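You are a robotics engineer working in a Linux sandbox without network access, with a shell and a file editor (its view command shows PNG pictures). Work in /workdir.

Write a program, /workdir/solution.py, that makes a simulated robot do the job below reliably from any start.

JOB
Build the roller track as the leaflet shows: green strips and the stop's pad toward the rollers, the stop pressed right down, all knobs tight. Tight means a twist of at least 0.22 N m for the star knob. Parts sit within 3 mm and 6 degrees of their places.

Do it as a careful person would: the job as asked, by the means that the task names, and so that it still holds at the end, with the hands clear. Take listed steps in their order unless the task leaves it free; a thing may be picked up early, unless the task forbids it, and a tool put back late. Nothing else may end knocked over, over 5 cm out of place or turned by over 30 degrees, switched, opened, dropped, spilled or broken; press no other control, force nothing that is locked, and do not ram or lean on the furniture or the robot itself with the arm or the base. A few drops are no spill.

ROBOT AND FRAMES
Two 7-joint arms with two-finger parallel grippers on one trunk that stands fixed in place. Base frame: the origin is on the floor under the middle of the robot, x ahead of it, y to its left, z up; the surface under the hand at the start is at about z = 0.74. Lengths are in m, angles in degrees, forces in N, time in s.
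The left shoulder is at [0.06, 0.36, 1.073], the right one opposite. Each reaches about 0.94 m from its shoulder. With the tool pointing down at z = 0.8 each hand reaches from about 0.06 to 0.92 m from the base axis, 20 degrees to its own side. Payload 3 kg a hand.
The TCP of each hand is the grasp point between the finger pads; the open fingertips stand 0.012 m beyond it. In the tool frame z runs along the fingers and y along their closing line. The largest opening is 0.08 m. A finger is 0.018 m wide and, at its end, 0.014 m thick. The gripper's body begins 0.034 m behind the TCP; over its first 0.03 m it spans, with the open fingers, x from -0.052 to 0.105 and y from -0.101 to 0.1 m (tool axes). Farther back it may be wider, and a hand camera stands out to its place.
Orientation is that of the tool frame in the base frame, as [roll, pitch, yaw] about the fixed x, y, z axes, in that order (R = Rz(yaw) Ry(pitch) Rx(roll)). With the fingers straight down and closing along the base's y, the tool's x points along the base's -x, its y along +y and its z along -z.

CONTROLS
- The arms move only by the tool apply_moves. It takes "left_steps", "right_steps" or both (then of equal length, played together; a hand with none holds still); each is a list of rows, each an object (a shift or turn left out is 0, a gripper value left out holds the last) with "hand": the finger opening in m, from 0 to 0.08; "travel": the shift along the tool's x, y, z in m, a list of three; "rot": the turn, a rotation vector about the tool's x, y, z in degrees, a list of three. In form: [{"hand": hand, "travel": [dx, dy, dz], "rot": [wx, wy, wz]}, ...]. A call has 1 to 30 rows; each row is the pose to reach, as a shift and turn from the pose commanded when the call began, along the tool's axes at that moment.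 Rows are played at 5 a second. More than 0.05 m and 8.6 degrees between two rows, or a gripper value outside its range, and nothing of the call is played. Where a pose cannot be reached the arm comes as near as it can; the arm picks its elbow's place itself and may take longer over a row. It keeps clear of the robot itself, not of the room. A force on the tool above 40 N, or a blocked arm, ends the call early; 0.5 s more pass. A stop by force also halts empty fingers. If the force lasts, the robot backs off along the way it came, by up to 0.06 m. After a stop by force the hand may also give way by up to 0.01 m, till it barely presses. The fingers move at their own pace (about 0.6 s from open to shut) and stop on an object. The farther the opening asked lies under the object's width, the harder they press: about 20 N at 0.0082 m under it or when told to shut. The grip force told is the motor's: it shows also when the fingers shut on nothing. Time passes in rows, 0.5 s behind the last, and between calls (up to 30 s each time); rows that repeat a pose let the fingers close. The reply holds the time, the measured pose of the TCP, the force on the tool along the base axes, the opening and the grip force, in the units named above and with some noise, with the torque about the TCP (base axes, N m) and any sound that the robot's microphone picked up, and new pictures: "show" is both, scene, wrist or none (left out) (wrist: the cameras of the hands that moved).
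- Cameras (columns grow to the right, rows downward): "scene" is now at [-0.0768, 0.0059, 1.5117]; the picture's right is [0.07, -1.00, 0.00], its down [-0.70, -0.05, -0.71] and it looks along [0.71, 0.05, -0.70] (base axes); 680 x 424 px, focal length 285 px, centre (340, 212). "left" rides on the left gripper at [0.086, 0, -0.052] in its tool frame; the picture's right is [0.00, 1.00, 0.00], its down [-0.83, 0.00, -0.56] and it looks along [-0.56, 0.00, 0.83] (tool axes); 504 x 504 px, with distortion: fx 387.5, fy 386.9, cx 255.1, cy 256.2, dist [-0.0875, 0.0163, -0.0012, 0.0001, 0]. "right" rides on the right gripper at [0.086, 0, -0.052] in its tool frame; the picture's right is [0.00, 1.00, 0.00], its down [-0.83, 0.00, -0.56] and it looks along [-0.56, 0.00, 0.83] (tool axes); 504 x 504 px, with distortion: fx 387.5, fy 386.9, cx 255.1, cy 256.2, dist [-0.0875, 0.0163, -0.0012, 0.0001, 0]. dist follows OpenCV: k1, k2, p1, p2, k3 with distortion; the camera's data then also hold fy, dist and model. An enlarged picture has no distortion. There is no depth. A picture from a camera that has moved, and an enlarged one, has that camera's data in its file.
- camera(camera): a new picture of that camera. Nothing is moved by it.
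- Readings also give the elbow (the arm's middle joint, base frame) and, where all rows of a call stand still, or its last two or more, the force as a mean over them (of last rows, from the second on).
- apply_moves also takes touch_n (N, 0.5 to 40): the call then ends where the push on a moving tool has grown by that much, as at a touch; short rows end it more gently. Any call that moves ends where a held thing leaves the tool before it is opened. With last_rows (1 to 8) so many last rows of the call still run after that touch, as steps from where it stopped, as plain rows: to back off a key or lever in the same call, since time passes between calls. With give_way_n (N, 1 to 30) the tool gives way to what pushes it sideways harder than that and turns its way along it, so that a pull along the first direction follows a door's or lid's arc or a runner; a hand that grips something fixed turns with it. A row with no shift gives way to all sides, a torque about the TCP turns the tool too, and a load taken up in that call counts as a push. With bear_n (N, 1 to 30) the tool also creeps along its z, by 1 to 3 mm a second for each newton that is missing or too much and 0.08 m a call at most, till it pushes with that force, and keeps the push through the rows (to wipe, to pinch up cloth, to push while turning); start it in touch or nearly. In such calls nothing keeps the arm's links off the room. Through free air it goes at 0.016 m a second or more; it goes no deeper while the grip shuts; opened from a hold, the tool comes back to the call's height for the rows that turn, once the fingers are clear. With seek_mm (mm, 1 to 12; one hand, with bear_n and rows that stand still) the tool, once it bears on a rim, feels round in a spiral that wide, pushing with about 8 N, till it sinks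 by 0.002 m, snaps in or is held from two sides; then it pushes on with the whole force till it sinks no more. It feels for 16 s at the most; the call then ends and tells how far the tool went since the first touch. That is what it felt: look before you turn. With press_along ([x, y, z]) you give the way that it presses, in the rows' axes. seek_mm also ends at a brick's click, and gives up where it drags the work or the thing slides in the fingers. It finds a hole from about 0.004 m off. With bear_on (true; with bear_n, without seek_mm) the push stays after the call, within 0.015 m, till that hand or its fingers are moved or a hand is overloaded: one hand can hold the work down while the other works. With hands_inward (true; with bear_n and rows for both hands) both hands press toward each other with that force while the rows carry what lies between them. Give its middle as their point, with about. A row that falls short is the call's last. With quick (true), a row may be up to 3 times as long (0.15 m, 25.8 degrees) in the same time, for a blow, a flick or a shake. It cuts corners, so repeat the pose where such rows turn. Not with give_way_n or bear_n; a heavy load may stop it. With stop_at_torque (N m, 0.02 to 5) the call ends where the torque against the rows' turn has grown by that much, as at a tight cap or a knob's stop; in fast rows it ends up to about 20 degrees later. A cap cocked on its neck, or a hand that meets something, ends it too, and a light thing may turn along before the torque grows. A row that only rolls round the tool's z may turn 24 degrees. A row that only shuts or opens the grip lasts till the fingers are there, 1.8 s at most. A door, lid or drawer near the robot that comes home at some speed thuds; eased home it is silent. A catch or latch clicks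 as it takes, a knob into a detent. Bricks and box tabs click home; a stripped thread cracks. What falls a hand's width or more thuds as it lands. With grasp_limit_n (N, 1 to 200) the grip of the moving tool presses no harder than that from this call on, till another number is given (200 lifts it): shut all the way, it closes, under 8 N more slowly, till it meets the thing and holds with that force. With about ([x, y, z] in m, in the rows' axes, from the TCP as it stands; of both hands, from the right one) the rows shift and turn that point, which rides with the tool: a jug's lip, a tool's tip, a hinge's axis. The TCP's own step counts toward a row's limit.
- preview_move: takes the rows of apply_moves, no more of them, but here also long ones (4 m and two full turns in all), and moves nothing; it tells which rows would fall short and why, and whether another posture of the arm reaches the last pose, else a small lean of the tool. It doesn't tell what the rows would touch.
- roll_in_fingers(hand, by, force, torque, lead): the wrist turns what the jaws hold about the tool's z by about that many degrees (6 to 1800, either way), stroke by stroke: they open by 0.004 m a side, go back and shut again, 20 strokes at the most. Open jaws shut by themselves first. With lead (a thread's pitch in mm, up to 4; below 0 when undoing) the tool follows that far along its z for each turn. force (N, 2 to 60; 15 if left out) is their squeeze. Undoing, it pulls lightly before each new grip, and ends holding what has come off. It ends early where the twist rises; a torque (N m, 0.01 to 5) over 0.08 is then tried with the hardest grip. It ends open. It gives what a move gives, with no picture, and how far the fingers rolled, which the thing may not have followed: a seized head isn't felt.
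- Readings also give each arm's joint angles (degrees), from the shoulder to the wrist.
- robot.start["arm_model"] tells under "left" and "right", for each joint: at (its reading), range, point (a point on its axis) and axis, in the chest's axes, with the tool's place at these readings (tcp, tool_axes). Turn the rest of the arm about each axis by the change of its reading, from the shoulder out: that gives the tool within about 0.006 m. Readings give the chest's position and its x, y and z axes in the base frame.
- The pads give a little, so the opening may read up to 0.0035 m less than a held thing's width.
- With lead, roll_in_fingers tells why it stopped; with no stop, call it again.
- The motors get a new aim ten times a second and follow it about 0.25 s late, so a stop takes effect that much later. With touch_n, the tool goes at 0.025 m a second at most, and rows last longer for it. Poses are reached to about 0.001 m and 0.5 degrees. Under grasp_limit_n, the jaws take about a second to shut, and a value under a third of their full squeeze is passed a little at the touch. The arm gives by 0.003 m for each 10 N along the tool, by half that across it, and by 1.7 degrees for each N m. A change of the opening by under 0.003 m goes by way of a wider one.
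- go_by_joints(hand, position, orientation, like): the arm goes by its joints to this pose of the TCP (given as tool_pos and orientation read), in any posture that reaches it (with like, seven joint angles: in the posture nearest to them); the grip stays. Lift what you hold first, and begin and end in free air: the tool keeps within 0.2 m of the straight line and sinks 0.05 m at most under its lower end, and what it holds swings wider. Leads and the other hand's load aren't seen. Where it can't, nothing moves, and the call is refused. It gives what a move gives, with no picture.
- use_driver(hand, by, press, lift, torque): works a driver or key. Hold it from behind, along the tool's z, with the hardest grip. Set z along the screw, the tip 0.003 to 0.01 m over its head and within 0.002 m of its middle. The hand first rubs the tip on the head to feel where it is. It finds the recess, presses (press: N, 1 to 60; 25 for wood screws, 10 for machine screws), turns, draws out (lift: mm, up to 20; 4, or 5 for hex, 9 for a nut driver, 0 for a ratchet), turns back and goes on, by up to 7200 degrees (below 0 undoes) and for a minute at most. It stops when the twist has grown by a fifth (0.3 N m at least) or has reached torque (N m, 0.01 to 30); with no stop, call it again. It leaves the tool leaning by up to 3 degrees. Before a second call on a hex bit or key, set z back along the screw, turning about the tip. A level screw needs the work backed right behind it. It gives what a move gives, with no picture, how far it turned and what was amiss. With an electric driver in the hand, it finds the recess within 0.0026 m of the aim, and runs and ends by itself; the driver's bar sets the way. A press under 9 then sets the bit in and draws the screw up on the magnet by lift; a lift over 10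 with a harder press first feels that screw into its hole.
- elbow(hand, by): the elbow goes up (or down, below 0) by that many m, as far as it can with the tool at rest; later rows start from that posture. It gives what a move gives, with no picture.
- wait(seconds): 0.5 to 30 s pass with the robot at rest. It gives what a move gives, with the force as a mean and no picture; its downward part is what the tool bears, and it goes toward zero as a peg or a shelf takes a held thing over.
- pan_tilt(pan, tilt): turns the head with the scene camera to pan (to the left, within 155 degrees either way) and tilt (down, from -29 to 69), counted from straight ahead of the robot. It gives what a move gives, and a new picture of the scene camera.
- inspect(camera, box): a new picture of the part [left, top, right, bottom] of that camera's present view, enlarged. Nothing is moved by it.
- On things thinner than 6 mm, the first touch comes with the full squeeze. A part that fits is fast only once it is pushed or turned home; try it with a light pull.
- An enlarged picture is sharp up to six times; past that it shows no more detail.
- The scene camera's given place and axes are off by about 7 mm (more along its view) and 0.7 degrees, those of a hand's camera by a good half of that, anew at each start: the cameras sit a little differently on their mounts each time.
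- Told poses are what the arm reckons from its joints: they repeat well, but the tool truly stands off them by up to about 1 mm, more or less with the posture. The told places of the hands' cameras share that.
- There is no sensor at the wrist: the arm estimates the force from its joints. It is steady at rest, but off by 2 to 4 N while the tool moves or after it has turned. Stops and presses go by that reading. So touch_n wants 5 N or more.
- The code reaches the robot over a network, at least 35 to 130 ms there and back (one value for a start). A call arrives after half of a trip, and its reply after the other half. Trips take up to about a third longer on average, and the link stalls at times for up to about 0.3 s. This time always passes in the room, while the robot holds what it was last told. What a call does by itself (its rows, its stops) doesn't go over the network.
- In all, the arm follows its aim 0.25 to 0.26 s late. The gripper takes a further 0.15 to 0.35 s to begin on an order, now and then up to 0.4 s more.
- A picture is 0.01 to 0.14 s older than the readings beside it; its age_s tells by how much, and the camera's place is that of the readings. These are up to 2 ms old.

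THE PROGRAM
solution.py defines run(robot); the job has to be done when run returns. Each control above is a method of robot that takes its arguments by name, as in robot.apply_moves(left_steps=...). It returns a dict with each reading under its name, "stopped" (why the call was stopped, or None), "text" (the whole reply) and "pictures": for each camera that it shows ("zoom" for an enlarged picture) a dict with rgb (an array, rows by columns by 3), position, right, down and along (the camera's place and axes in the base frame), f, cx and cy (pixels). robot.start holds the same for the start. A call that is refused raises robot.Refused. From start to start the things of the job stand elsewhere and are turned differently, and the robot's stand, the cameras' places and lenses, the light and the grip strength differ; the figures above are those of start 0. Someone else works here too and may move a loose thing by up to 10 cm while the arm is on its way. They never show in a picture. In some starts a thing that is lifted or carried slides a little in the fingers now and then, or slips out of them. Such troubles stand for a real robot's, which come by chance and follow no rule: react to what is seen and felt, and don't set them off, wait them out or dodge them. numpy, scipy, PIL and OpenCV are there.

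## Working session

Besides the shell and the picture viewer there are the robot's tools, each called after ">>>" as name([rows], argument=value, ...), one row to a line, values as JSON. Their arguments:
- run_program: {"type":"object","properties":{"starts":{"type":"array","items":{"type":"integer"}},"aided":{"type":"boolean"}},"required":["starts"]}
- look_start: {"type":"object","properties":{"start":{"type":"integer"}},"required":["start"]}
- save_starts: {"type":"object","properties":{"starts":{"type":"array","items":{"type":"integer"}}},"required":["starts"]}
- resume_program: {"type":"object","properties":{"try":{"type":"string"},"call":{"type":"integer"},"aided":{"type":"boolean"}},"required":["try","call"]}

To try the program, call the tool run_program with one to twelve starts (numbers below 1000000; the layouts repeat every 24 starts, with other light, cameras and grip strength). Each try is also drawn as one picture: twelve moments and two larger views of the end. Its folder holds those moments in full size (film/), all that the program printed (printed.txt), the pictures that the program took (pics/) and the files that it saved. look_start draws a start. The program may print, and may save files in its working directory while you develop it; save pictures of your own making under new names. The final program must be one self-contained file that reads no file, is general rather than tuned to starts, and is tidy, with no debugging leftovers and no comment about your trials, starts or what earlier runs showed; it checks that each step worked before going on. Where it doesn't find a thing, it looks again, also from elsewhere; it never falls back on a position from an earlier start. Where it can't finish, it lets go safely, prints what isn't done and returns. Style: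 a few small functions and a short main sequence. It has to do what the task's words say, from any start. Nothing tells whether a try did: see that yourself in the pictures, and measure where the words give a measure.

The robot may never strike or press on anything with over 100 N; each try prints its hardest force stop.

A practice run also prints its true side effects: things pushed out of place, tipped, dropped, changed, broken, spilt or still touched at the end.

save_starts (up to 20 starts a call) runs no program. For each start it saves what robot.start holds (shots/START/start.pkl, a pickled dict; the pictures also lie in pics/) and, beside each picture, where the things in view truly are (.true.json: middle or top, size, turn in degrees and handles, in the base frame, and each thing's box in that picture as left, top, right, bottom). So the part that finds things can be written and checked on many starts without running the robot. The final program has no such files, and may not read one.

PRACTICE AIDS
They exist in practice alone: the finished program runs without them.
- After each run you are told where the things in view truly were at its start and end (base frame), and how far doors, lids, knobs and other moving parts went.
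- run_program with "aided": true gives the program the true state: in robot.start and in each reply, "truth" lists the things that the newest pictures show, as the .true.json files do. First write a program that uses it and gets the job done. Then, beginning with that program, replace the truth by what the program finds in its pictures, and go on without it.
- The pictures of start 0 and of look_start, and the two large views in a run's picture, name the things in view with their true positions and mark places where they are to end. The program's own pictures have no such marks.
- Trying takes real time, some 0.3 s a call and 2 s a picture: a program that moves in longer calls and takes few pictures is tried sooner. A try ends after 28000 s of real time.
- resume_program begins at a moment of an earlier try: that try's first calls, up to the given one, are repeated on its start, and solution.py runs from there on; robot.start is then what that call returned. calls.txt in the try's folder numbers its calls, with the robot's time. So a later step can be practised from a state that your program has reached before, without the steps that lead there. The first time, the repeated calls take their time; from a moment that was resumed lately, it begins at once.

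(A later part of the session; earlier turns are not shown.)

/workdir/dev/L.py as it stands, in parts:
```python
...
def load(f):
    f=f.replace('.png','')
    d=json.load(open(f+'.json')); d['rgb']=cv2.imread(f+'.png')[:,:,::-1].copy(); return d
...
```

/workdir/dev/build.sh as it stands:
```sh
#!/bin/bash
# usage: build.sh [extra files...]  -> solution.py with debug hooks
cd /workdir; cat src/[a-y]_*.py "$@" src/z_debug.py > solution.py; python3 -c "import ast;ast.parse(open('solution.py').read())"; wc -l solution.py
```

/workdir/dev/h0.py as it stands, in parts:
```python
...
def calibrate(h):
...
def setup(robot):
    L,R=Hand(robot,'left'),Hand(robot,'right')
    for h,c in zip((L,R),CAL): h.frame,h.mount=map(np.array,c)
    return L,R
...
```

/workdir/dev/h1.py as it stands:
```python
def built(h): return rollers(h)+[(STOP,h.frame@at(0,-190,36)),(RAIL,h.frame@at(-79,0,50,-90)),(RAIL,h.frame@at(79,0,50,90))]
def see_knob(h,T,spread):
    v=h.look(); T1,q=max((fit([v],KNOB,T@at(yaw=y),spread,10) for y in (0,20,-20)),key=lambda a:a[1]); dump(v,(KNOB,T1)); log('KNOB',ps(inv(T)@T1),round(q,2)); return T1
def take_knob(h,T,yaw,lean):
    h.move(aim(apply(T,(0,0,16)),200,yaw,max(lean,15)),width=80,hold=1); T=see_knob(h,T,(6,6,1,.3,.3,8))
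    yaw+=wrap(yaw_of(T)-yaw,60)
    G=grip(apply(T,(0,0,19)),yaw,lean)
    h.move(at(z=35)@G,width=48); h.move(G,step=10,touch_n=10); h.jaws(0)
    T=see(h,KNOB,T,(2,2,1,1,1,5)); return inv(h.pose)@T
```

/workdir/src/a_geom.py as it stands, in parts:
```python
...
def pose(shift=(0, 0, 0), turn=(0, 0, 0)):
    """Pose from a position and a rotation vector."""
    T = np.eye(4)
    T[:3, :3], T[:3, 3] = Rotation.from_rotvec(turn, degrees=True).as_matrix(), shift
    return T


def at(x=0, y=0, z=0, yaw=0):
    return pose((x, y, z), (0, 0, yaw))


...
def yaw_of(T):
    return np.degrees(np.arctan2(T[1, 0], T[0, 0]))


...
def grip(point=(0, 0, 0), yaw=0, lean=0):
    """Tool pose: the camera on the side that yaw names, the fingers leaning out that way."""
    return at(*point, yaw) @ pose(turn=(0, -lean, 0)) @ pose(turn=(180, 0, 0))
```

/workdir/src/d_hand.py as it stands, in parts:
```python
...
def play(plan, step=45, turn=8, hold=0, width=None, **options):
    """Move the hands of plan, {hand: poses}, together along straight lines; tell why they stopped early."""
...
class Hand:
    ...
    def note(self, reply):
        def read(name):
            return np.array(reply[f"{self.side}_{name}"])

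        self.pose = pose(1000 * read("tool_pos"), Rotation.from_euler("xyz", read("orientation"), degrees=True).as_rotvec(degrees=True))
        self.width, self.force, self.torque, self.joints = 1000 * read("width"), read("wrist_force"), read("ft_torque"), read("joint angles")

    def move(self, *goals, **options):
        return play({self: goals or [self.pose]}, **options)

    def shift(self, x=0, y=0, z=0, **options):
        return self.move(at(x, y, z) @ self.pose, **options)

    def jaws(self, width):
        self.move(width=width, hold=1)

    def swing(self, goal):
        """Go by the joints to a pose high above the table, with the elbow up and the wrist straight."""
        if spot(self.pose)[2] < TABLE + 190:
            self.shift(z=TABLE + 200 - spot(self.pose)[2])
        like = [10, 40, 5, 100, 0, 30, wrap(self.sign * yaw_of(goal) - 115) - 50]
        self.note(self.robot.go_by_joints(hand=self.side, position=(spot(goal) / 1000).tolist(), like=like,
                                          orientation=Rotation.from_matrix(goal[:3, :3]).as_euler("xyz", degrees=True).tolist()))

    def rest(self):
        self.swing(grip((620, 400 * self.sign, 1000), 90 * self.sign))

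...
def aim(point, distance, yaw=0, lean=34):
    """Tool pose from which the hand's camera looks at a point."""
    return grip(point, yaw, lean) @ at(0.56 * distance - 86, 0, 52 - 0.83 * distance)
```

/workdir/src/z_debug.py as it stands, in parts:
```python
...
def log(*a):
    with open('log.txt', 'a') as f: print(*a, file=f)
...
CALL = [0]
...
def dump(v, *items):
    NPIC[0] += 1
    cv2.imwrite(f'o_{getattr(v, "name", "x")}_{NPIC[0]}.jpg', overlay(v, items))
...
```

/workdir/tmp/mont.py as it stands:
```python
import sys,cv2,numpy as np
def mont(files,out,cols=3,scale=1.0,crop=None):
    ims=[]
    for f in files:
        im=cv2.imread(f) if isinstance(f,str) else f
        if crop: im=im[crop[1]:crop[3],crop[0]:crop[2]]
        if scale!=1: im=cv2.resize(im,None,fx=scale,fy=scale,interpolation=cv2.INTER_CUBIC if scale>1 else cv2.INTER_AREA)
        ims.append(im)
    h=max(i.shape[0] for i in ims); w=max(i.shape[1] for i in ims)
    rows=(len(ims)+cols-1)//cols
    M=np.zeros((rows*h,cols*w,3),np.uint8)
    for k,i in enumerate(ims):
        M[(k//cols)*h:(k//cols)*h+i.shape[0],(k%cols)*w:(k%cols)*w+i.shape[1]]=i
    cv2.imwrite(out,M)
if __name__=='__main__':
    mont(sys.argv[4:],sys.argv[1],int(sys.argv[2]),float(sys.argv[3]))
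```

```bash
cd /workdir && cat runs/019*/log.txt | sed -E 's/ +/ /g; s/ q \[[^]]*\]//' | cut -c1-260 | awk 'NR<42 || NR>112 || /KNOB/'
```

```text
 #1 l 547.0 [ 620.1 400. 1000.1] yaw 90.0 lean 0.1 F [ 1.3 -0.6 0.7] M [ 0.05 0.19 -0.24] w 80.1 0.0 
 #2 r 548.1 [ 747.7 -100. 825.2] yaw -72.3 lean 1.4 F [ 0.9 -1.5 -1.3] M [0.39 0.12 0.08] w 49.1 0.0 
 #3 r 549.4 [747.1 -99.6 925.1] yaw -72.3 lean 1.4 F [ 1.7 -0.5 -1.6] M [0.18 0.02 0.07] w 49.1 0.2 
 #4 r 552.8 [ 801.3 -349.7 931.1] yaw 0.2 lean 30.4 F [ 2.4 0. -1.3] M [0.25 0.27 0.2 ] w 49.1 0.0 
 #5 r 554.2 [ 838.2 -447.8 855.5] yaw 0.2 lean 44.8 F [ 1.1 -1.5 -1.9] M [0.3 0.06 0.2 ] w 80.1 0.1 
KNOB [ 0.2 0.9 -0.5] [-0. 0.02 24.8 ] 0.86
 #7 r 556.0 [ 901.8 -447.8 793.4] yaw 24.8 lean 45.0 F [ 2. -1. -1.5] M [0.32 0.12 0.3 ] w 47.9 0.1 
 #8 r 558.8 [ 900.7 -447.4 759. ] yaw 24.8 lean 45.1 F [-1.1 -0.1 0.2] M [-0.1 -0.03 0.18] w 47.9 0.2 
 #9 r 560.7 [ 900.6 -447.5 758.8] yaw 24.8 lean 45.1 F [-1. -0.2 0.4] M [-0.08 0.02 0.16] w 32.5 19.3 
see KNOB [ 901. -447.6 739.3] [-0.1 0.3 25.47] delta [-0.4 -0.4 -0.2] [-0.04 0.3 0.67] 0.62
 #11 r 562.7 [ 901.4 -447.2 898.7] yaw 24.7 lean 45.0 F [-0.4 0.1 -1.2] M [ 0.06 -0.12 0.05] w 32.5 20.3 
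 #12 r 566.5 [ 905. -101.2 898.7] yaw 46.7 lean 45.6 F [-1.1 -0.7 -0.4] M [ 0.11 -0.05 0.03] w 32.5 19.9 
 #13 r 569.1 [906. -99.6 850.1] yaw 46.4 lean 45.2 F [-0.3 -0.5 0.3] M [-0.08 0.1 0.11] w 32.5 19.7 
in hand [-0.3 0.2 -0.2] [-0.07 0.24 0.34] 0.59
frame [0.1 0.2 0.3] [0. 0. 0.03] 0.97 part in frame [ 78.4 -111.7 91. ] [-0.15 0.45 48.03]
 #15 r 570.6 [906.2 -99.8 844.2] yaw 46.8 lean 45.6 F [-0.5 -0.3 1.2] M [-0.02 0.15 0.11] w 32.5 19.7 
now [ 78.8 -111.9 85.1] [-0.39 -0.1 48. ]
 #16 r 571.6 [906. -99.9 842.7] yaw 45.4 lean 45.6 F [0.7 0. 0.8] M [-0.07 0.03 0.23] w 32.5 19.9 
now [ 78.4 -111.8 83.6] [ 0.34 0.2 47.39]
 #17 r 573.4 [906.3 -99.4 836.7] yaw 45.5 lean 45.6 F [ 0. -1.4 0.6] M [0.05 0.09 0.07] w 32.3 19.4 stopped in row 6 (right hand): the force on the tool changed by as much as was asked; the commanded pose now lies on the row's line, as far along as the tool go
now [ 78.8 -111.3 77.6] [ 0.27 0.17 47.42]
 #18 r 575.4 [906.3 -99.4 836.7] yaw 45.3 lean 45.5 F [-5.3 -1.8 2.3] M [0.25 0.2 0.12] w 32.3 18.9 
now [ 78.7 -111.3 77.6] [ 0.5 0.38 47.5 ]
in hand [-0.2 -0.2 -0.2] [-0.06 0.26 1.51] 0.56
frame [-0. 0.2 0.1] [0. 0.01 0.01] 0.96 part in frame [ 78.9 -111.5 77.5] [ 0.34 0.59 49.04]
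 #20 r 578.4 [ 906.9 -100.3 836.2] yaw -14.3 lean 45.3 F [-1.7 -1.6 -1.5] M [-0.18 0.02 -0.16] w 32.0 19.5 
 #21 r 581.4 [ 907.5 -100.1 835.7] yaw 45.7 lean 45.9 F [-0.6 1.6 -0.5] M [-0.29 -0.09 -0.28] w 44.0 0.1 
KNOB [-0.1 0.3 -1. ] [-0.17 0.54 4.52] 0.63
 #23 r 584.5 [ 907.5 -100.3 835.4] yaw -14.3 lean 45.5 F [ 0.2 -2. -0.1] M [ 0.21 0.3 -0.14] w 33.0 20.2 
 #24 r 587.3 [ 907.8 -100. 835.6] yaw 45.6 lean 45.6 F [ 0.1 -0.3 0.2] M [0.14 0.05 0.06] w 44.0 0.0 
KNOB [-0.2 0.3 -1. ] [0.1 0.75 1.71] 0.69
 #26 r 590.2 [ 907.8 -100.3 834.8] yaw -14.6 lean 45.3 F [2.3 0.3 0.8] M [ 0.14 -0.03 -0.27] w 33.2 20.0 
 #27 r 593.0 [ 908.3 -100.4 835.4] yaw 45.7 lean 45.6 F [ 0.3 -1.1 0.1] M [0.17 0.06 0.16] w 44.2 0.0 
 #28 r 595.9 [ 907.4 -100.4 834.6] yaw -14.1 lean 45.5 F [-1.5 -3.3 -0.7] M [ 0.23 -0.01 -0.03] w 32.5 20.7 
 #29 r 598.6 [ 907.8 -100.7 834.9] yaw 45.5 lean 45.8 F [-1. 0.3 0.5] M [-0.03 -0.09 -0.09] w 44.5 0.1 
 #30 r 601.5 [ 907.6 -100.5 834.9] yaw -14.6 lean 45.4 F [ 4.1 1.2 -0.1] M [-0.03 0.04 -0.17] w 32.6 20.1 
 #31 r 604.1 [ 907.6 -100.5 835.1] yaw 45.7 lean 45.8 F [0.2 0. 0.4] M [0.02 0.04 0.13] w 43.7 0.1 
 #32 r 606.9 [ 907.6 -100.5 834.5] yaw -14.7 lean 45.5 F [ 5.9 1.1 -1.8] M [ 0.13 -0.01 -0.21] w 33.3 20.1 
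 #33 r 610.5 [ 907.6 -100.7 834.5] yaw 45.4 lean 45.8 F [ 0.6 1.5 -0.6] M [-0.09 0.1 -0.05] w 44.4 0.0 
KNOB [ 0.1 0.2 -0.7] [-0.18 0.85 -4.31] 0.71
 #35 r 613.7 [ 907.4 -100.4 834.2] yaw -14.6 lean 45.3 F [-0.9 -0.9 0.4] M [ 0.32 0.09 -0.3 ] w 32.8 19.9 
KNOB [ 0.1 0.5 -0.9] [ -0.72 0.93 -10.13] 0.71
KNOB [-0.1 0.3 -1. ] [ -0.5 1.12 -11.22] 0.72
KNOB [-0.2 0.2 -1.1] [ -0.3 1.06 -12.43] 0.71
KNOB [-0.2 0.2 -0.9] [ -0.33 0.93 -12.38] 0.74
KNOB [-0.2 0.3 -1. ] [ -0.41 1.13 -10.18] 0.76
 #107 r 812.3 [906.3 -96.2 829.4] yaw 45.3 lean 45.4 F [-4.9 8.7 4.9] M [-0.54 0.26 -0.79] w 43.9 0.1 
 #108 r 815.5 [ 906.6 -100.2 826.9] yaw -14.1 lean 45.2 F [0.1 3.5 0.7] M [0.23 0.17 0.11] w 33.0 19.7 
 #109 r 818.8 [906.7 -96.7 829.8] yaw 45.3 lean 45.3 F [-3. 6.9 4.5] M [-0.2 0.33 -0.31] w 44.0 0.0 
 #110 r 821.6 [ 907. -100.4 826.6] yaw -14.2 lean 45.5 F [-1.5 4.3 1.1] M [-0.1 -0.02 0.09] w 33.2 19.9 
 #111 r 824.6 [906.1 -96.5 829.1] yaw 45.1 lean 45.3 F [-5.1 6.4 6.7] M [-0.31 0.02 -0.62] w 44.0 0.1 
KNOB [-0. 0.2 0.4] [ -0.58 0.73 -30.76] 0.66
 #113 r 825.9 [908. -98. 829.4] yaw 43.2 lean 44.6 F [-0.1 3.9 1.3] M [-0.36 0.45 -0.33] w 32.3 19.7 stopped in row 1 (right hand): the force on the tool passed its limit at 40 N (the readings are from after the stop); the commanded pose is now the measured on
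 #114 r 827.0 [908. -98.1 829.4] yaw 43.3 lean 44.6 F [0. 4.1 1.1] M [-0.38 0.35 -0.37] w 32.3 19.6 {'stops so far': '1, the hardest at 40 N'}
 #115 r 828.1 [908. -98.1 829.4] yaw 43.4 lean 44.6 F [0.7 3.7 0.9] M [-0.25 0.36 -0.28] w 32.3 19.7 {'stops so far': '1, the hardest at 40 N'}
 #116 r 829.2 [908. -98. 829.4] yaw 43.4 lean 44.6 F [-0.8 2.8 0.7] M [-0.37 0.2 -0.23] w 32.3 19.3 {'stops so far': '1, the hardest at 40 N'}
 #117 r 830.3 [908. -98. 829.4] yaw 43.5 lean 44.6 F [-1.6 2.4 1.1] M [-0.31 0.23 -0.2 ] w 32.3 19.5 {'stops so far': '1, the hardest at 40 N'}
KNOB [-0.2 0.4 -0.7] [-0.09 0.98 28.25] 0.7
 #119 r 831.8 [908.1 -98. 829.8] yaw 43.1 lean 44.8 F [-0.8 2.7 1.8] M [-0.25 0.01 -0.31] w 44.4 0.0 {'stops so far': '1, the hardest at 40 N'}
 #120 r 832.9 [908. -97.9 829.7] yaw 43.1 lean 44.8 F [-0.2 2.6 2.4] M [-0.32 0.04 -0.23] w 44.4 0.1 {'stops so far': '1, the hardest at 40 N'}
 #121 r 834.0 [908. -97.9 829.7] yaw 43.1 lean 44.8 F [-0.2 2.6 2.4] M [-0.33 0.05 -0.27] w 44.4 0.0 {'stops so far': '1, the hardest at 40 N'}
 #122 r 835.1 [908. -97.9 829.7] yaw 43.1 lean 44.8 F [-0.2 2.5 2.3] M [-0.29 0.03 -0.3 ] w 44.4 0.1 {'stops so far': '1, the hardest at 40 N'}
 #123 r 836.2 [908. -97.9 829.7] yaw 43.1 lean 44.8 F [0. 2.5 2.2] M [-0.29 0.06 -0.25] w 44.4 0.1 {'stops so far': '1, the hardest at 40 N'}
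KNOB [-0.1 0.3 -0.7] [ 0.14 1. 28.52] 0.72
```

```bash
cd /workdir && cat runs/019*/log.txt | sed -E 's/ +/ /g; s/ q \[[^]]*\]//; s/ lean [0-9.]*//' | cut -c1-160 | awk 'NR>=62 && NR<=112'; python3 tmp/mont.py tmp/a.png 2 0.8 runs/019*/o_124* runs/019*/o_019*_5.jpg
```

```text
 #56 r 672.1 [ 907.4 -100.5 831.9] yaw -14.4 F [ 3. -2.5 -0.3] M [ 0.04 0.17 -0.15] w 32.5 19.9 
 #57 r 674.7 [906.7 -99.6 832.3] yaw 45.8 F [0.4 0.9 2. ] M [-0.12 0.29 -0.1 ] w 44.4 0.0 
 #58 r 677.6 [907.1 -99.9 831.6] yaw -14.2 F [-2.6 -3.3 0.1] M [0.11 0.04 0. ] w 33.0 20.2 
 #59 r 680.3 [907.5 -99.7 832.1] yaw 46.0 F [ 1.2 0. -1.6] M [-0.05 -0.09 0.21] w 43.9 0.0 
KNOB [-0.1 0.3 -1. ] [ -0.5 1.12 -11.22] 0.72
 #61 r 683.3 [ 907.5 -100. 831.6] yaw -14.5 F [-3.3 -0.5 -0.2] M [-0.08 0.07 -0.31] w 33.3 19.9 
 #62 r 686.1 [907.6 -99.7 832.1] yaw 45.6 F [-1.6 -2.1 1.2] M [-0.03 -0.06 -0.06] w 44.4 0.1 
 #63 r 689.2 [ 907.3 -100. 831.4] yaw -14.4 F [-2.8 -2.8 0.8] M [ 0.2 0.21 -0.05] w 32.5 20.0 
 #64 r 692.0 [907.2 -99.5 832.1] yaw 45.8 F [1.2 2.1 1.9] M [-0.25 0.05 -0.06] w 44.4 0.1 
 #65 r 694.8 [ 907.1 -100. 831.5] yaw -14.4 F [-1. -2.2 1.4] M [0.04 0.13 0.05] w 32.6 20.3 
 #66 r 697.8 [907.1 -97.9 832.5] yaw 45.5 F [-2.5 4.1 3.9] M [-0.13 0.17 -0.3 ] w 43.5 0.1 
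 #67 r 700.6 [ 907.8 -100.5 832. ] yaw -14.5 F [ 3.3 -1.1 3.4] M [ 0. 0.29 -0.13] w 33.3 20.3 
 #68 r 703.4 [907.3 -99.2 832.1] yaw 45.6 F [-0.6 2.5 4. ] M [-0.29 0.22 -0.06] w 44.4 0.0 
 #69 r 706.2 [ 907.6 -100.3 831.3] yaw -14.6 F [1.5 0.4 1.8] M [-0.01 0.08 -0.12] w 32.3 19.3 
 #70 r 709.3 [906.7 -97.8 832.6] yaw 45.3 F [-0.2 4.2 2.3] M [-0.07 0.09 -0.35] w 44.4 0.0 
 #71 r 712.3 [ 907.5 -100.3 831.5] yaw -14.1 F [ 2.9 -2.1 3.2] M [-0.02 0.19 0.02] w 32.6 19.9 
 #72 r 715.6 [906.9 -98.1 832.3] yaw 45.5 F [0.7 3.9 4.3] M [-0.18 0.14 0.05] w 43.7 0.1 
KNOB [-0.2 0.2 -1.1] [ -0.3 1.06 -12.43] 0.71
 #74 r 718.6 [ 907.7 -100.4 831.6] yaw -14.3 F [ 1.5 -2.4 1.2] M [-0.03 -0.08 -0.02] w 33.3 20.3 
 #75 r 721.9 [906.7 -97.5 831.5] yaw 45.6 F [-2.6 4. 2. ] M [-0.1 -0.03 -0.23] w 44.4 0.0 
 #76 r 724.7 [ 907.8 -100.5 831.3] yaw -14.4 F [ 2.7 -1.6 2.2] M [ 0.09 0.34 -0.13] w 32.1 20.2 
 #77 r 727.7 [907.4 -98. 832.1] yaw 45.2 F [1.9 4. 2.8] M [-0.09 0.18 -0.01] w 44.0 0.0 
 #78 r 730.3 [ 907.6 -100.4 831.5] yaw -14.5 F [ 2. -0.9 4.3] M [ 0.13 0.26 -0.12] w 32.6 20.3 
 #79 r 733.1 [907. -97.3 831.1] yaw 45.3 F [0.3 4.4 2.4] M [-0.22 -0.01 -0.23] w 43.7 0.1 
 #80 r 736.0 [ 908. -100.4 830.6] yaw -14.6 F [ 2.3 -1.6 3.7] M [0.11 0.15 0.03] w 33.3 19.7 
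 #81 r 739.2 [906.9 -97.3 831.4] yaw 45.3 F [-1.1 3.8 5.5] M [-0.27 0.2 -0.12] w 44.4 0.1 
 #82 r 742.0 [ 908.1 -100.5 830.9] yaw -14.3 F [ 2.8 -2.1 1.6] M [ 0.11 0.14 -0.06] w 32.1 20.1 
 #83 r 744.9 [906.3 -96.9 830.8] yaw 45.7 F [-2.2 3.5 3.6] M [-0.15 0.24 -0.31] w 44.0 0.1 
 #84 r 747.7 [ 907.7 -100.4 830.3] yaw -14.3 F [ 3.9 -1.3 1.7] M [-0.01 0.21 -0.08] w 32.6 20.3 
 #85 r 751.0 [906.6 -97.2 831.4] yaw 45.6 F [-0.6 5.9 2.5] M [-0.17 0.16 -0.32] w 43.7 0.1 
KNOB [-0.2 0.2 -0.9] [ -0.33 0.93 -12.38] 0.74
 #87 r 754.0 [ 907.9 -100.5 830.7] yaw -14.7 F [ 2.8 -1.7 3.4] M [-0.05 0.23 -0.2 ] w 33.3 20.4 
 #88 r 756.8 [906.2 -97.2 830.4] yaw 45.1 F [-0.2 3.9 3.4] M [-0.04 0.16 0.04] w 44.4 0.1 
 #89 r 760.0 [ 907.9 -100.5 830.4] yaw -14.3 F [3.5 1.5 2.5] M [-0.17 0.12 -0.4 ] w 32.1 19.7 
 #90 r 763.3 [906.4 -97.1 830.6] yaw 45.2 F [-1.3 5.9 3.6] M [-0.29 0.15 -0.59] w 44.0 0.1 
 #91 r 766.1 [ 908.2 -100.5 829.8] yaw -14.5 F [ 2.8 -0.3 4.5] M [-0.13 0.39 -0.19] w 33.0 19.6 
 #92 r 769.3 [906.8 -96.9 830.6] yaw 45.4 F [-3.9 4.9 5.3] M [-0.39 0.12 -0.39] w 43.9 0.1 
 #93 r 772.1 [ 908. -100.3 829.8] yaw -14.7 F [ 2.9 -0.1 4.5] M [ 0.02 0.31 -0.27] w 33.3 20.8 
 #94 r 775.2 [906.6 -97.2 830.9] yaw 44.9 F [-1.7 3.4 3.4] M [-0.16 0.19 -0.22] w 44.4 0.0 
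 #95 r 778.0 [ 908.3 -100.3 830.4] yaw -14.3 F [ 8.5 -0.2 3.6] M [-0.07 0.21 -0.16] w 32.0 20.2 
 #96 r 781.2 [906.7 -96.8 830.3] yaw 45.6 F [-0.5 5.5 5.1] M [-0.12 0.4 -0.1 ] w 44.0 0.1 
 #97 r 784.1 [ 908.1 -100.5 829.9] yaw -14.1 F [2.1 0. 4.2] M [-0.08 0.3 -0.31] w 32.8 19.8 
 #98 r 787.5 [906.5 -96.8 830.5] yaw 45.2 F [-0.5 7.4 4.1] M [-0.43 0.05 -0.51] w 43.9 0.0 
KNOB [-0.2 0.3 -1. ] [ -0.41 1.13 -10.18] 0.76
 #100 r 791.0 [ 906.4 -100. 828.1] yaw -14.1 F [-2.2 -1.6 1.7] M [ 0.18 0.2 -0.03] w 33.0 19.9 
 #101 r 793.9 [906.2 -96.7 829.6] yaw 45.4 F [-2.6 4.7 4.9] M [-0.07 0.28 -0.33] w 43.9 0.0 
 #102 r 796.9 [ 906.8 -100. 827.5] yaw -14.3 F [-1.7 -1. 1.4] M [ 0.04 0.1 -0.17] w 33.0 19.9 
 #103 r 799.7 [906.3 -96.7 829.9] yaw 45.5 F [-3.5 6.4 2.8] M [ 0.05 0.17 -0.38] w 43.9 0.1 
 #104 r 803.3 [ 907. -100.1 827.4] yaw -14.1 F [-2.7 1.5 2.7] M [-0.12 0.37 -0.28] w 33.0 20.0 
 #105 r 806.2 [906.2 -96.6 829.4] yaw 45.1 F [-4.2 6.3 5.9] M [-0.31 0.26 -0.41] w 43.9 0.1 
 #106 r 809.0 [ 906.8 -100.2 826.9] yaw -14.3 F [0.8 5.9 0.3] M [-0.16 0.17 -0.14] w 33.0 20.0 
```

View /workdir/runs/019_start0/film.png

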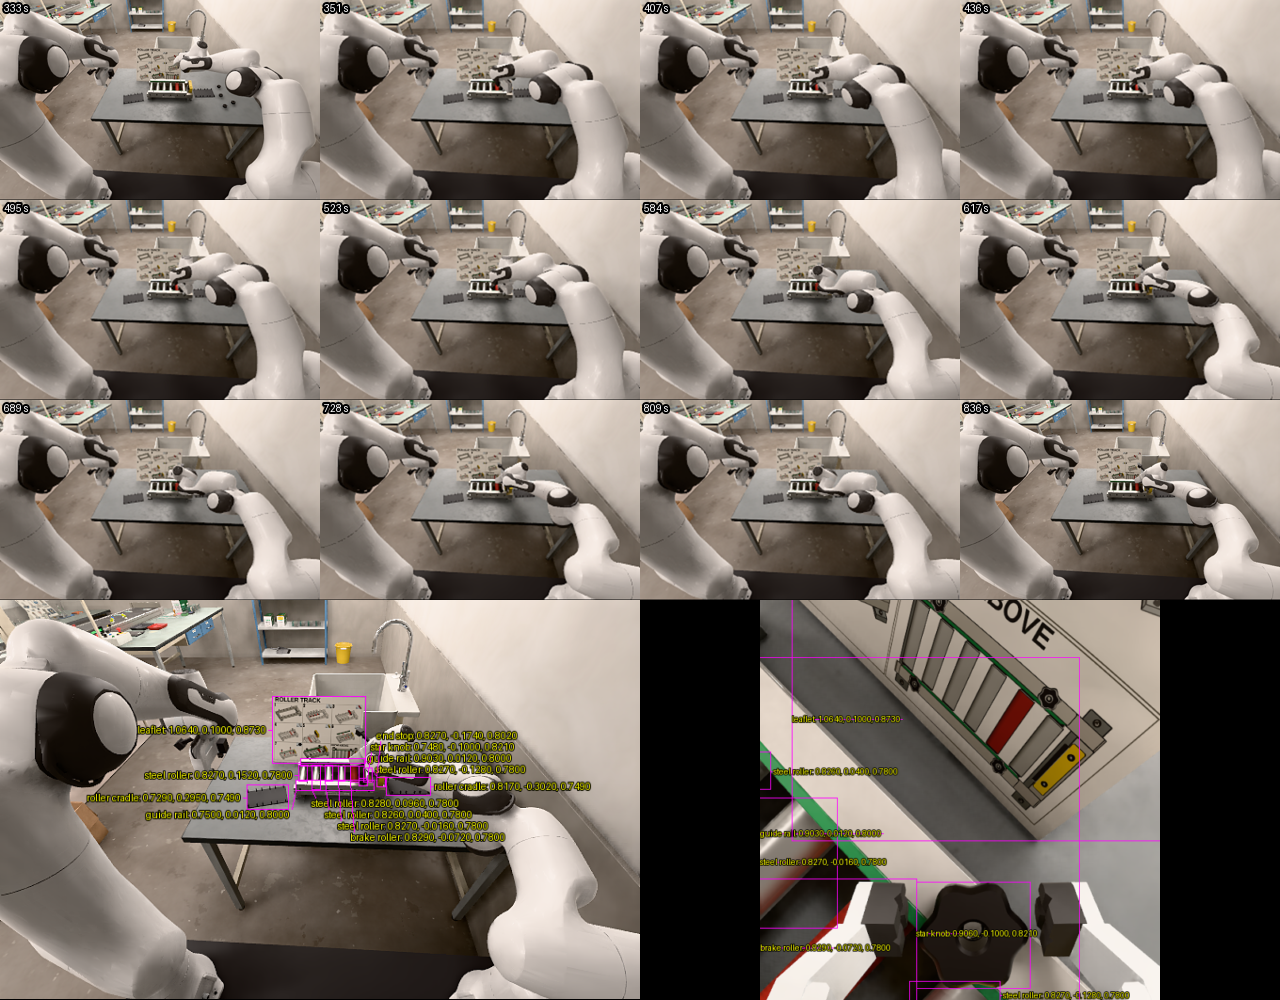

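```bash
cd /workdir && cat > dev/m10.py <<'E'
def run(robot):
    L,R=setup(robot); h=R
    h.shift(z=40)
    for X,yaw,lean,a in ((79,40,35,46),(-79,-30,0,60)):
        S=h.frame@at(X,-112,70)
        G=S@grip((0,0,19),yaw,lean)
        h.move(at(z=40)@G,width=46); h.move(G,step=10); h.move(G,hold=1)
        def ph():
            T=see_knob(h,S,(1,1,2,1,1,8))
        ph()
        held=inv(G)@S
        def stroke(a,width,**k):
            return h.move(*[h.pose@held@at(0,0,0,a*s)@inv(held) for s in np.linspace(0,1,9)],width=width,**k)
        for w,tq,turn in ((46,.15,8),(46,.25,8),(46,.35,8),(0,.25,8),(0,.35,8),(0,.45,8),(0,.55,8),(46,.15,2),(46,.25,2),(0,.25,2),(0,.35,2),(0,.45,2),(0,.55,2)):
            y0=yaw_of(h.pose); h.jaws(w)
            stop=stroke(-a,w,stop_at_torque=tq,turn=turn); d=yaw_of(h.pose)-y0
            log('TEST',w,tq,turn,'turned',round(d,1),h.torque,h.force,(stop or '')[:100])
            stroke(-d,46)
            if not w: ph()
        if X<0:
            for tq in (.3,.45,.6,1):
                h.note(robot.roll_in_fingers(hand='right',by=90,lead=1.25,torque=tq)); log('TEST roll',tq,h.r['stopped'],h.r['fingers rolled']); ph()
        h.shift(z=50)
E
dev/build.sh dev/h0.py dev/h1.py dev/m10.py; tail -1 runs/019*/calls.txt
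```

```text
442 solution.py
372 836.3 s camera
```

>>> resume_program(try="019_start0", call=372, aided=true)

```text
start 0: the program ran to its end; ended at 1122 s after 117 calls; force stops 1, the hardest at 40 N; side effects: none; picture: runs/020_start0/film.png
truly, at the start (base frame, m): steel roller middle [0.714, 0.352, 0.76], turned -75.0 degrees; steel roller middle [0.743, 0.24, 0.76], turned -75.0 degrees; steel roller middle [0.813, -0.245, 0.76], turned -86.0 degrees; steel roller middle [0.817, -0.303, 0.76], turned -86.0 degrees; brake roller middle [0.729, 0.296, 0.76], turned -75.0 degrees; steel roller middle [0.82, -0.361, 0.76], turned -86.0 degrees; guide rail middle [0.554, 0.192, 0.75], turned -85.0 degrees; guide rail middle [0.606, -0.182, 0.75], turned -92.0 degrees; star knob middle [0.702, -0.508, 0.751], turned -118.0 degrees; star knob middle [0.66, -0.434, 0.751], turned -118.0 degrees; star knob middle [0.783, -0.434, 0.751], turned -103.0 degrees; star knob middle [0.901, -0.448, 0.751], turned -125.0 degrees; end stop middle [0.723, 0.467, 0.766], turned -83.0 degrees; roller cradle middle [0.729, 0.296, 0.749], turned -75.0 degrees; roller cradle middle [0.817, -0.303, 0.749], turned -86.0 degrees
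truly, at the end (base frame, m): steel roller middle [0.827, 0.152, 0.78], turned -90.0 degrees; steel roller middle [0.828, 0.096, 0.78], turned -90.0 degrees; steel roller middle [0.826, 0.04, 0.78], turned -90.0 degrees; steel roller middle [0.827, -0.016, 0.78], turned -90.0 degrees; brake roller middle [0.829, -0.072, 0.78], turned -90.0 degrees; steel roller middle [0.827, -0.128, 0.78], turned -90.0 degrees; guide rail middle [0.903, 0.012, 0.8], turned 90.0 degrees; guide rail middle [0.75, 0.012, 0.8], turned -90.0 degrees; star knob middle [0.702, -0.508, 0.751], turned -118.0 degrees; star knob middle [0.748, -0.1, 0.821], turned -153.0 degrees; star knob middle [0.783, -0.434, 0.751], turned -103.0 degrees; end stop middle [0.827, -0.174, 0.802], turned -90.0 degrees; roller cradle middle [0.817, -0.302, 0.749], turned -86.0 degrees; roller cradle middle [0.729, 0.295, 0.749], turned -75.0 degrees; leaflet middle [1.064, 0.1, 0.873], turned -93.0 degrees
```

```bash
cd /workdir && grep -E "TEST|KNOB|heard|Error|Trouble" runs/020*/log.txt | sed -E 's/ +/ /g' | cut -c1-200;  cat runs/020*/log.txt | sed -E 's/ +/ /g' | cut -c1-170 | awk 'NR>3 && NR<14'
```

```text
KNOB [-0. 0.4 -0.1] [-0.16 0.09 16.23] 0.58
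TEST 46 0.15 8 turned -46.2 [-0.03 0.06 -0.24] [0.8 0.3 0.3] 
TEST 46 0.25 8 turned -46.2 [ 0.03 0.18 -0.21] [0.7 1.1 0.8] 
TEST 46 0.35 8 turned -46.2 [0.16 0.21 0.14] [ 0.8 -1.2 0.9] 
TEST 0 0.25 8 turned -0.1 [ 0.02 -0.08 -0.01] [-2.1 1.8 0.7] stopped in row 2 (right hand): the torque grew by the amount asked; the commanded pose is now the me
KNOB [ 0.2 0.5 -0.2] [-0.15 0.14 15.81] 0.61
TEST 0 0.35 8 turned -45.5 [-0.15 0.01 0.19] [4.9 2.6 0.7] 
KNOB [-0.1 0.6 0. ] [-0.2 0.15 15.29] 0.6
TEST 0 0.45 8 turned -46.0 [ 0.12 -0.09 0.11] [-2.9 -2.1 -2.9] 
KNOB [ 0.1 0.6 -0.2] [-0.11 0.16 15.01] 0.59
TEST 0 0.55 8 turned -46.1 [-0.24 -0.01 -0.09] [ 1.7 3.7 -0.6] 
KNOB [ 0.1 0.6 -0.1] [-0.21 0.13 15.44] 0.58
TEST 46 0.15 2 turned -46.1 [ 0.12 -0.05 -0.11] [ 1.3 -0.7 -1.9] 
TEST 46 0.25 2 turned -46.2 [0.01 0.2 0.1 ] [ 0.2 -0.3 -1.3] 
TEST 0 0.25 2 turned -0.0 [-0.03 0.12 0.06] [ 0.7 -0.6 0.9] stopped in row 3 (right hand): the torque grew by the amount asked; the commanded pose is now the me
KNOB [ 0.1 0.5 -0.3] [-0.13 0.22 14.82] 0.6
TEST 0 0.35 2 turned -45.6 [-0.09 -0.03 0.19] [ 4.4 -0.5 -1. ] 
KNOB [-0.1 0.6 -0.3] [-0.15 0.15 14.12] 0.61
TEST 0 0.45 2 turned -32.6 [-0.26 0.17 0.03] [0.1 0.4 1.2] stopped in row 20 (right hand): the torque grew by the amount asked; the commanded pose is now the m
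KNOB [ 0. 0.6 -0.4] [-0.12 0.19 13.68] 0.57
TEST 0 0.55 2 turned -45.9 [-0.13 0.16 -0.01] [ 2.6 0. -0.2] 
KNOB [-0. 0.6 -0.2] [-0.16 0.19 12.98] 0.57
KNOB [-0.4 -0.3 -0.6] [ 0.06 -0.02 7.04] 0.66
TEST 46 0.15 8 turned -60.3 [-0.18 -0.15 -0.01] [-1.2 0.6 -0.6] 
TEST 46 0.25 8 turned -60.1 [ 0. -0.05 0.01] [-0.9 -0.3 -1.8] 
TEST 46 0.35 8 turned -60.2 [ 0.1 -0.11 -0.09] [-0.3 -1. -0.4] 
TEST 0 0.25 8 turned -11.8 [ 0.47 -0.33 -0.06] [-0.4 -0.8 -2. ] stopped in row 4 (right hand): the torque grew by the amount asked; the commanded pose is now the me
KNOB [-0.4 -0.2 -0.4] [ 0.03 -0.15 -0.1 ] 0.67
TEST 0 0.35 8 turned -59.7 [-0.07 -0.22 0.11] [ 0.7 -0.9 0.5] 
KNOB [-0.4 -0.1 -0.4] [ 0. -0.08 -0.2 ] 0.63
TEST 0 0.45 8 turned -59.9 [-0.11 0.14 0.07] [ 2.1 1.1 -3.4] 
KNOB [-0.3 0. -0.2] [ 0.11 -0.13 -1.13] 0.68
TEST 0 0.55 8 turned -59.5 [0.02 0.08 0.09] [ 1. 1.1 -0.6] 
KNOB [-0.4 -0.2 -0.4] [ 0.1 -0.19 -1.09] 0.67
TEST 46 0.15 2 turned -60.0 [ 0.06 -0.23 0.06] [-1.4 -1.3 1.1] 
TEST 46 0.25 2 turned -60.1 [-0.15 0.12 -0.06] [0.6 0.8 0.3] 
TEST 0 0.25 2 turned -13.3 [-0.11 0.21 -0.11] [ 2.3 0.5 -1. ] stopped in row 9 (right hand): the torque grew by the amount asked; the commanded pose is now the me
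KNOB [-0.4 -0.1 -0.7] [ 0.02 -0.09 -1.1 ] 0.66
TEST 0 0.35 2 turned -13.8 [-0.08 0.18 0.02] [ 0.3 -1. 0.8] stopped in row 11 (right hand): the torque grew by the amount asked; the commanded pose is now the m
KNOB [-0.3 -0.1 -0.7] [ 0.06 -0.09 -1.53] 0.63
TEST 0 0.45 2 turned -16.1 [-0.16 0. 0.08] [0.5 1.7 0.5] stopped in row 11 (right hand): the torque grew by the amount asked; the commanded pose is now the m
KNOB [-0.3 -0.3 -0.7] [ 0.2 -0.16 -2.69] 0.62
TEST 0 0.55 2 turned -19.0 [-0.03 0.09 0.06] [1. 1.1 0.7] stopped in row 12 (right hand): the torque grew by the amount asked; the commanded pose is now the m
KNOB [-0.4 -0.1 -0.6] [ 0.09 -0.22 -2.76] 0.65
TEST roll 0.3 None 90.0
KNOB [ 0.3 0.1 -0.7] [ 0.05 0.15 -1.67] 0.64
TEST roll 0.45 None 90.0
KNOB [ 0.4 -0.8 -0.1] [-0.06 -0.05 -3.01] 0.63
TEST roll 0.6 None 90.0
KNOB [ 0.2 -0.7 -0.3] [ 0.27 -0.14 -2.19] 0.57
TEST roll 1 None 90.0
KNOB [ 0.2 -0.8 -0.4] [ 0.04 -0.02 -2.74] 0.62
 #4 r 841.1 [ 906.6 -100.3 868.5] yaw 40.1 lean 35.0 F [0.5 2.1 0.5] M [-0.41 0.13 -0.13] w 46.2 0.1 q [ -8 84 58 45 -53 39 -195] {'stops so far': '1, the hardest at 40 N
 #5 r 842.7 [ 906.7 -100.1 828.6] yaw 39.4 lean 34.7 F [0. 1.1 1.1] M [-0.29 0.16 -0.01] w 46.2 0.1 q [ -5 88 57 38 -52 38 -197] {'stops so far': '1, the hardest at 40 N'
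 #6 r 843.9 [ 906.6 -100.3 828. ] yaw 39.4 lean 35.3 F [-0.3 1.7 0.7] M [-0.29 0.09 -0.2 ] w 46.2 0.0 q [ -6 88 57 40 -52 37 -197] {'stops so far': '1, the hardest at 40 
KNOB [-0. 0.4 -0.1] [-0.16 0.09 16.23] 0.58
 #8 r 845.2 [ 906.5 -100.1 827.9] yaw 39.4 lean 35.3 F [-0.1 1.7 0.8] M [-0.25 0.14 -0.12] w 46.2 0.0 q [ -5 88 57 40 -52 37 -197] {'stops so far': '1, the hardest at 40 
 #9 r 847.7 [ 906.3 -100.1 827.9] yaw -6.8 lean 35.0 F [0.8 0.3 0.3] M [-0.03 0.06 -0.24] w 46.2 0.1 q [ 6 80 31 39 -63 40 -128] {'stops so far': '1, the hardest at 40 N'
TEST 46 0.15 8 turned -46.2 [-0.03 0.06 -0.24] [0.8 0.3 0.3] 
 #10 r 850.1 [ 906.3 -100.4 828.2] yaw 39.8 lean 35.4 F [-0.9 -0.5 0.3] M [ 0.11 -0.13 -0.1 ] w 46.2 0.3 q [ -5 87 55 40 -49 36 -198] {'stops so far': '1, the hardest at 
 #11 r 851.2 [ 906.3 -100.3 827.1] yaw 39.6 lean 35.3 F [-0.6 -1. 0.1] M [ 0.15 -0.1 -0.01] w 46.2 0.0 q [ -5 88 55 40 -49 36 -197] {'stops so far': '1, the hardest at 40
 #12 r 853.6 [ 906.5 -100.3 827.3] yaw -6.4 lean 35.0 F [0.7 1.1 0.8] M [ 0.03 0.18 -0.21] w 46.2 0.1 q [ 6 81 33 38 -65 40 -128] {'stops so far': '1, the hardest at 40 N
```

```bash
cd /workdir; for r in 008 018 019 020; do ls -l --time-style=full-iso runs/${r}*/solution.py runs/${r}*/calls.txt runs/${r}*/film.png | awk '{print $7,$9}'; done; ls -l --time-style=full-iso dev/m1.py dev/m8.py dev/m9.py dev/m10.py | awk '{print $7,$9}'
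python3 - <<'E'
import json,glob,numpy as np
for s in range(24):
    th={}
    for f in glob.glob(f'/workdir/shots/{s}/pics/*.true.json'):
        for o in json.load(open(f))['things']: th[(o['name'],tuple(o['centre']))]=o
    def g(n): return ' '.join(f"({o['centre'][0]*1000:.0f},{o['centre'][1]*1000:.0f}"+(f",{o['yaw']+90:.0f})" if n!='star knob' else ')') for o in sorted(th.values(),key=lambda o:o['centre'][0 if n=='star knob' else 1]) if o['name']==n)
    print(s,'K',g('star knob'),'C',g('roller cradle'),'R',g('guide rail'),'S',g('end stop'))
E
```

```text
00:00:00.000000000 runs/008_start0/calls.txt
00:00:00.000000000 runs/008_start0/film.png
02:23:17.753984476 runs/008_start0/solution.py
00:00:00.000000000 runs/018_start0/calls.txt
00:00:00.000000000 runs/018_start0/film.png
02:54:37.831569600 runs/018_start0/solution.py
00:00:00.000000000 runs/019_start0/calls.txt
00:00:00.000000000 runs/019_start0/film.png
03:02:50.814562716 runs/019_start0/solution.py
00:00:00.000000000 runs/020_start0/calls.txt
00:00:00.000000000 runs/020_start0/film.png
03:16:37.084930401 runs/020_start0/solution.py
02:22:57.262374800 dev/m1.py
03:16:19.548913847 dev/m10.py
02:54:26.600972810 dev/m8.py
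03:02:35.030707050 dev/m9.py
0 K (660,-434) (702,-508) (783,-434) (901,-448) C (817,-303,4) (729,296,15) R (606,-182,-2) (554,192,5) S (723,467,7)
1 K (586,-445) (697,-450) (702,-359) (904,-470) C (774,296,-5) R (630,-207,-8) (624,258,6) S (817,468,-31)
2 K (680,-506) (716,-440) (847,-330) (910,-398) C (716,-315,-6) (723,310,-5) R (552,-247,5) (574,295,-2) S (854,484,-15)
3 K (624,-450) (725,-500) (851,-335) (853,-483) C (713,-311,0) (819,305,-26) R (577,-242,-6) (588,272,-11) S (754,457,24)
4 K (649,-412) (708,-493) (799,-497) (893,-374) C (776,-319,-3) (786,313,-12) R (589,-263,2) (597,291,22) S (826,450,5)
5 K (714,-438) (737,-516) (793,-451) (878,-442) C (759,-305,-8) (762,314,7) R (586,-297,11) (573,246,-4) S (749,455,-8)
6 K (599,-451) (654,-476) (784,-466) (889,-418) C (759,-306,-16) (785,320,2) R (585,-186,1) (615,156,8) S (790,469,34)
7 K (669,-423) (727,-465) (788,-449) (829,-507) C (836,-313,16) (825,280,-2) R (592,-342,-8) (598,239,-15) S (721,465,-39)
8 K (563,-431) (686,-457) (766,-488) (864,-330) C (735,-306,-1) (748,305,-3) R (590,-202,0) (633,183,-1) S (657,447,11)
9 K (638,-446) (778,-474) (842,-350) (886,-451) C (719,-300,-2) (786,297,-14) R (576,-251,-5) (630,306,0) S (754,464,4)
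10 K (571,-393) (712,-472) (784,-495) (867,-484) C (803,-324,12) R (596,-178,-10) (622,186,0) S (673,433,-6)
11 K (660,-431) (687,-338) (721,-470) (797,-433) C (779,294,22) R (583,-236,-15) (563,192,0) S (848,473,25)
12 K (612,-427) (707,-458) (794,-427) (941,-350) C (736,-299,0) (752,305,26) R (579,-210,-10) (583,222,6) S (626,451,17)
13 K (640,-474) (695,-332) (700,-453) (878,-458) C (808,-303,1) (823,289,-8) R (595,-246,14) (665,170,-5) S (640,385,-30)
14 K (667,-431) (683,-486) (739,-432) (856,-434) C (721,319,-6) R (579,-267,5) (578,272,-2) S (755,492,-9)
15 K (646,-473) (752,-486) (815,-500) (902,-372) C (769,-311,-9) (787,299,1) R (559,-240,-1) (652,247,-3) S (802,476,-8)
16 K (668,-423) (780,-507) (781,-445) (892,-491) C (822,-317,2) R (644,-235,26) (576,266,4) S (772,452,11)
17 K (723,-440) (755,-508) (790,-436) (919,-488) C (714,-311,1) (729,289,-2) R (582,-296,3) (588,245,10) S (788,441,7)
18 K (644,-383) (733,-476) (781,-414) (919,-471) C (767,-291,-2) R (566,-324,-10) (555,190,3) S (676,469,14)
19 K (640,-399) (766,-442) (819,-503) (892,-373) C (753,-301,2) R (590,-201,-4) (650,257,-25) S (775,483,-25)
20 K (724,-448) (725,-512) (778,-508) (889,-433) C (744,-305,13) (732,298,-14) R (577,-276,-12) (586,297,8) S (785,461,3)
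21 K (542,-401) (710,-481) (782,-460) (897,-337) C  R (608,-324,-1) (598,162,5) S (626,372,7)
22 K (752,-518) (809,-427) (856,-343) (914,-323) C (716,-297,2) (752,290,-13) R (593,-272,-4) (595,322,14) S (784,456,32)
23 K (661,-467) (722,-454) (736,-515) (890,-487) C  R (613,-258,-14) (662,193,-17) S (822,458,31)
```

```bash
cd /workdir && cat > dev/m11.py <<'E'
def run(robot):
    L,R=Hand(robot,'left'),Hand(robot,'right')
    play({L:[grip((560,400,1100),180)],R:[grip((560,-400,1100),180)]})
    out={'truth':[robot.start['truth']]}
    for h in R,L:
        s=h.sign
        calibrate(h)
        for G in aim((700,s*270,740),520,180*s,20),aim((740,s*330,740),420,90*s,25),aim((1064,100,873),330,-15*s,60):
            h.swing(G); h.move(G,hold=1); r=robot.camera(camera=h.side); out['truth'].append(r.get('truth'))
            out.setdefault(h.side,[]).append(CALL[0])
        out[h.side+'cal']=(h.frame.tolist(),h.mount.tolist())
        h.rest()
    import json; json.dump(out,open('out.json','w'))
E
dev/build.sh dev/h0.py dev/m11.py
```

```text
423 solution.py
```

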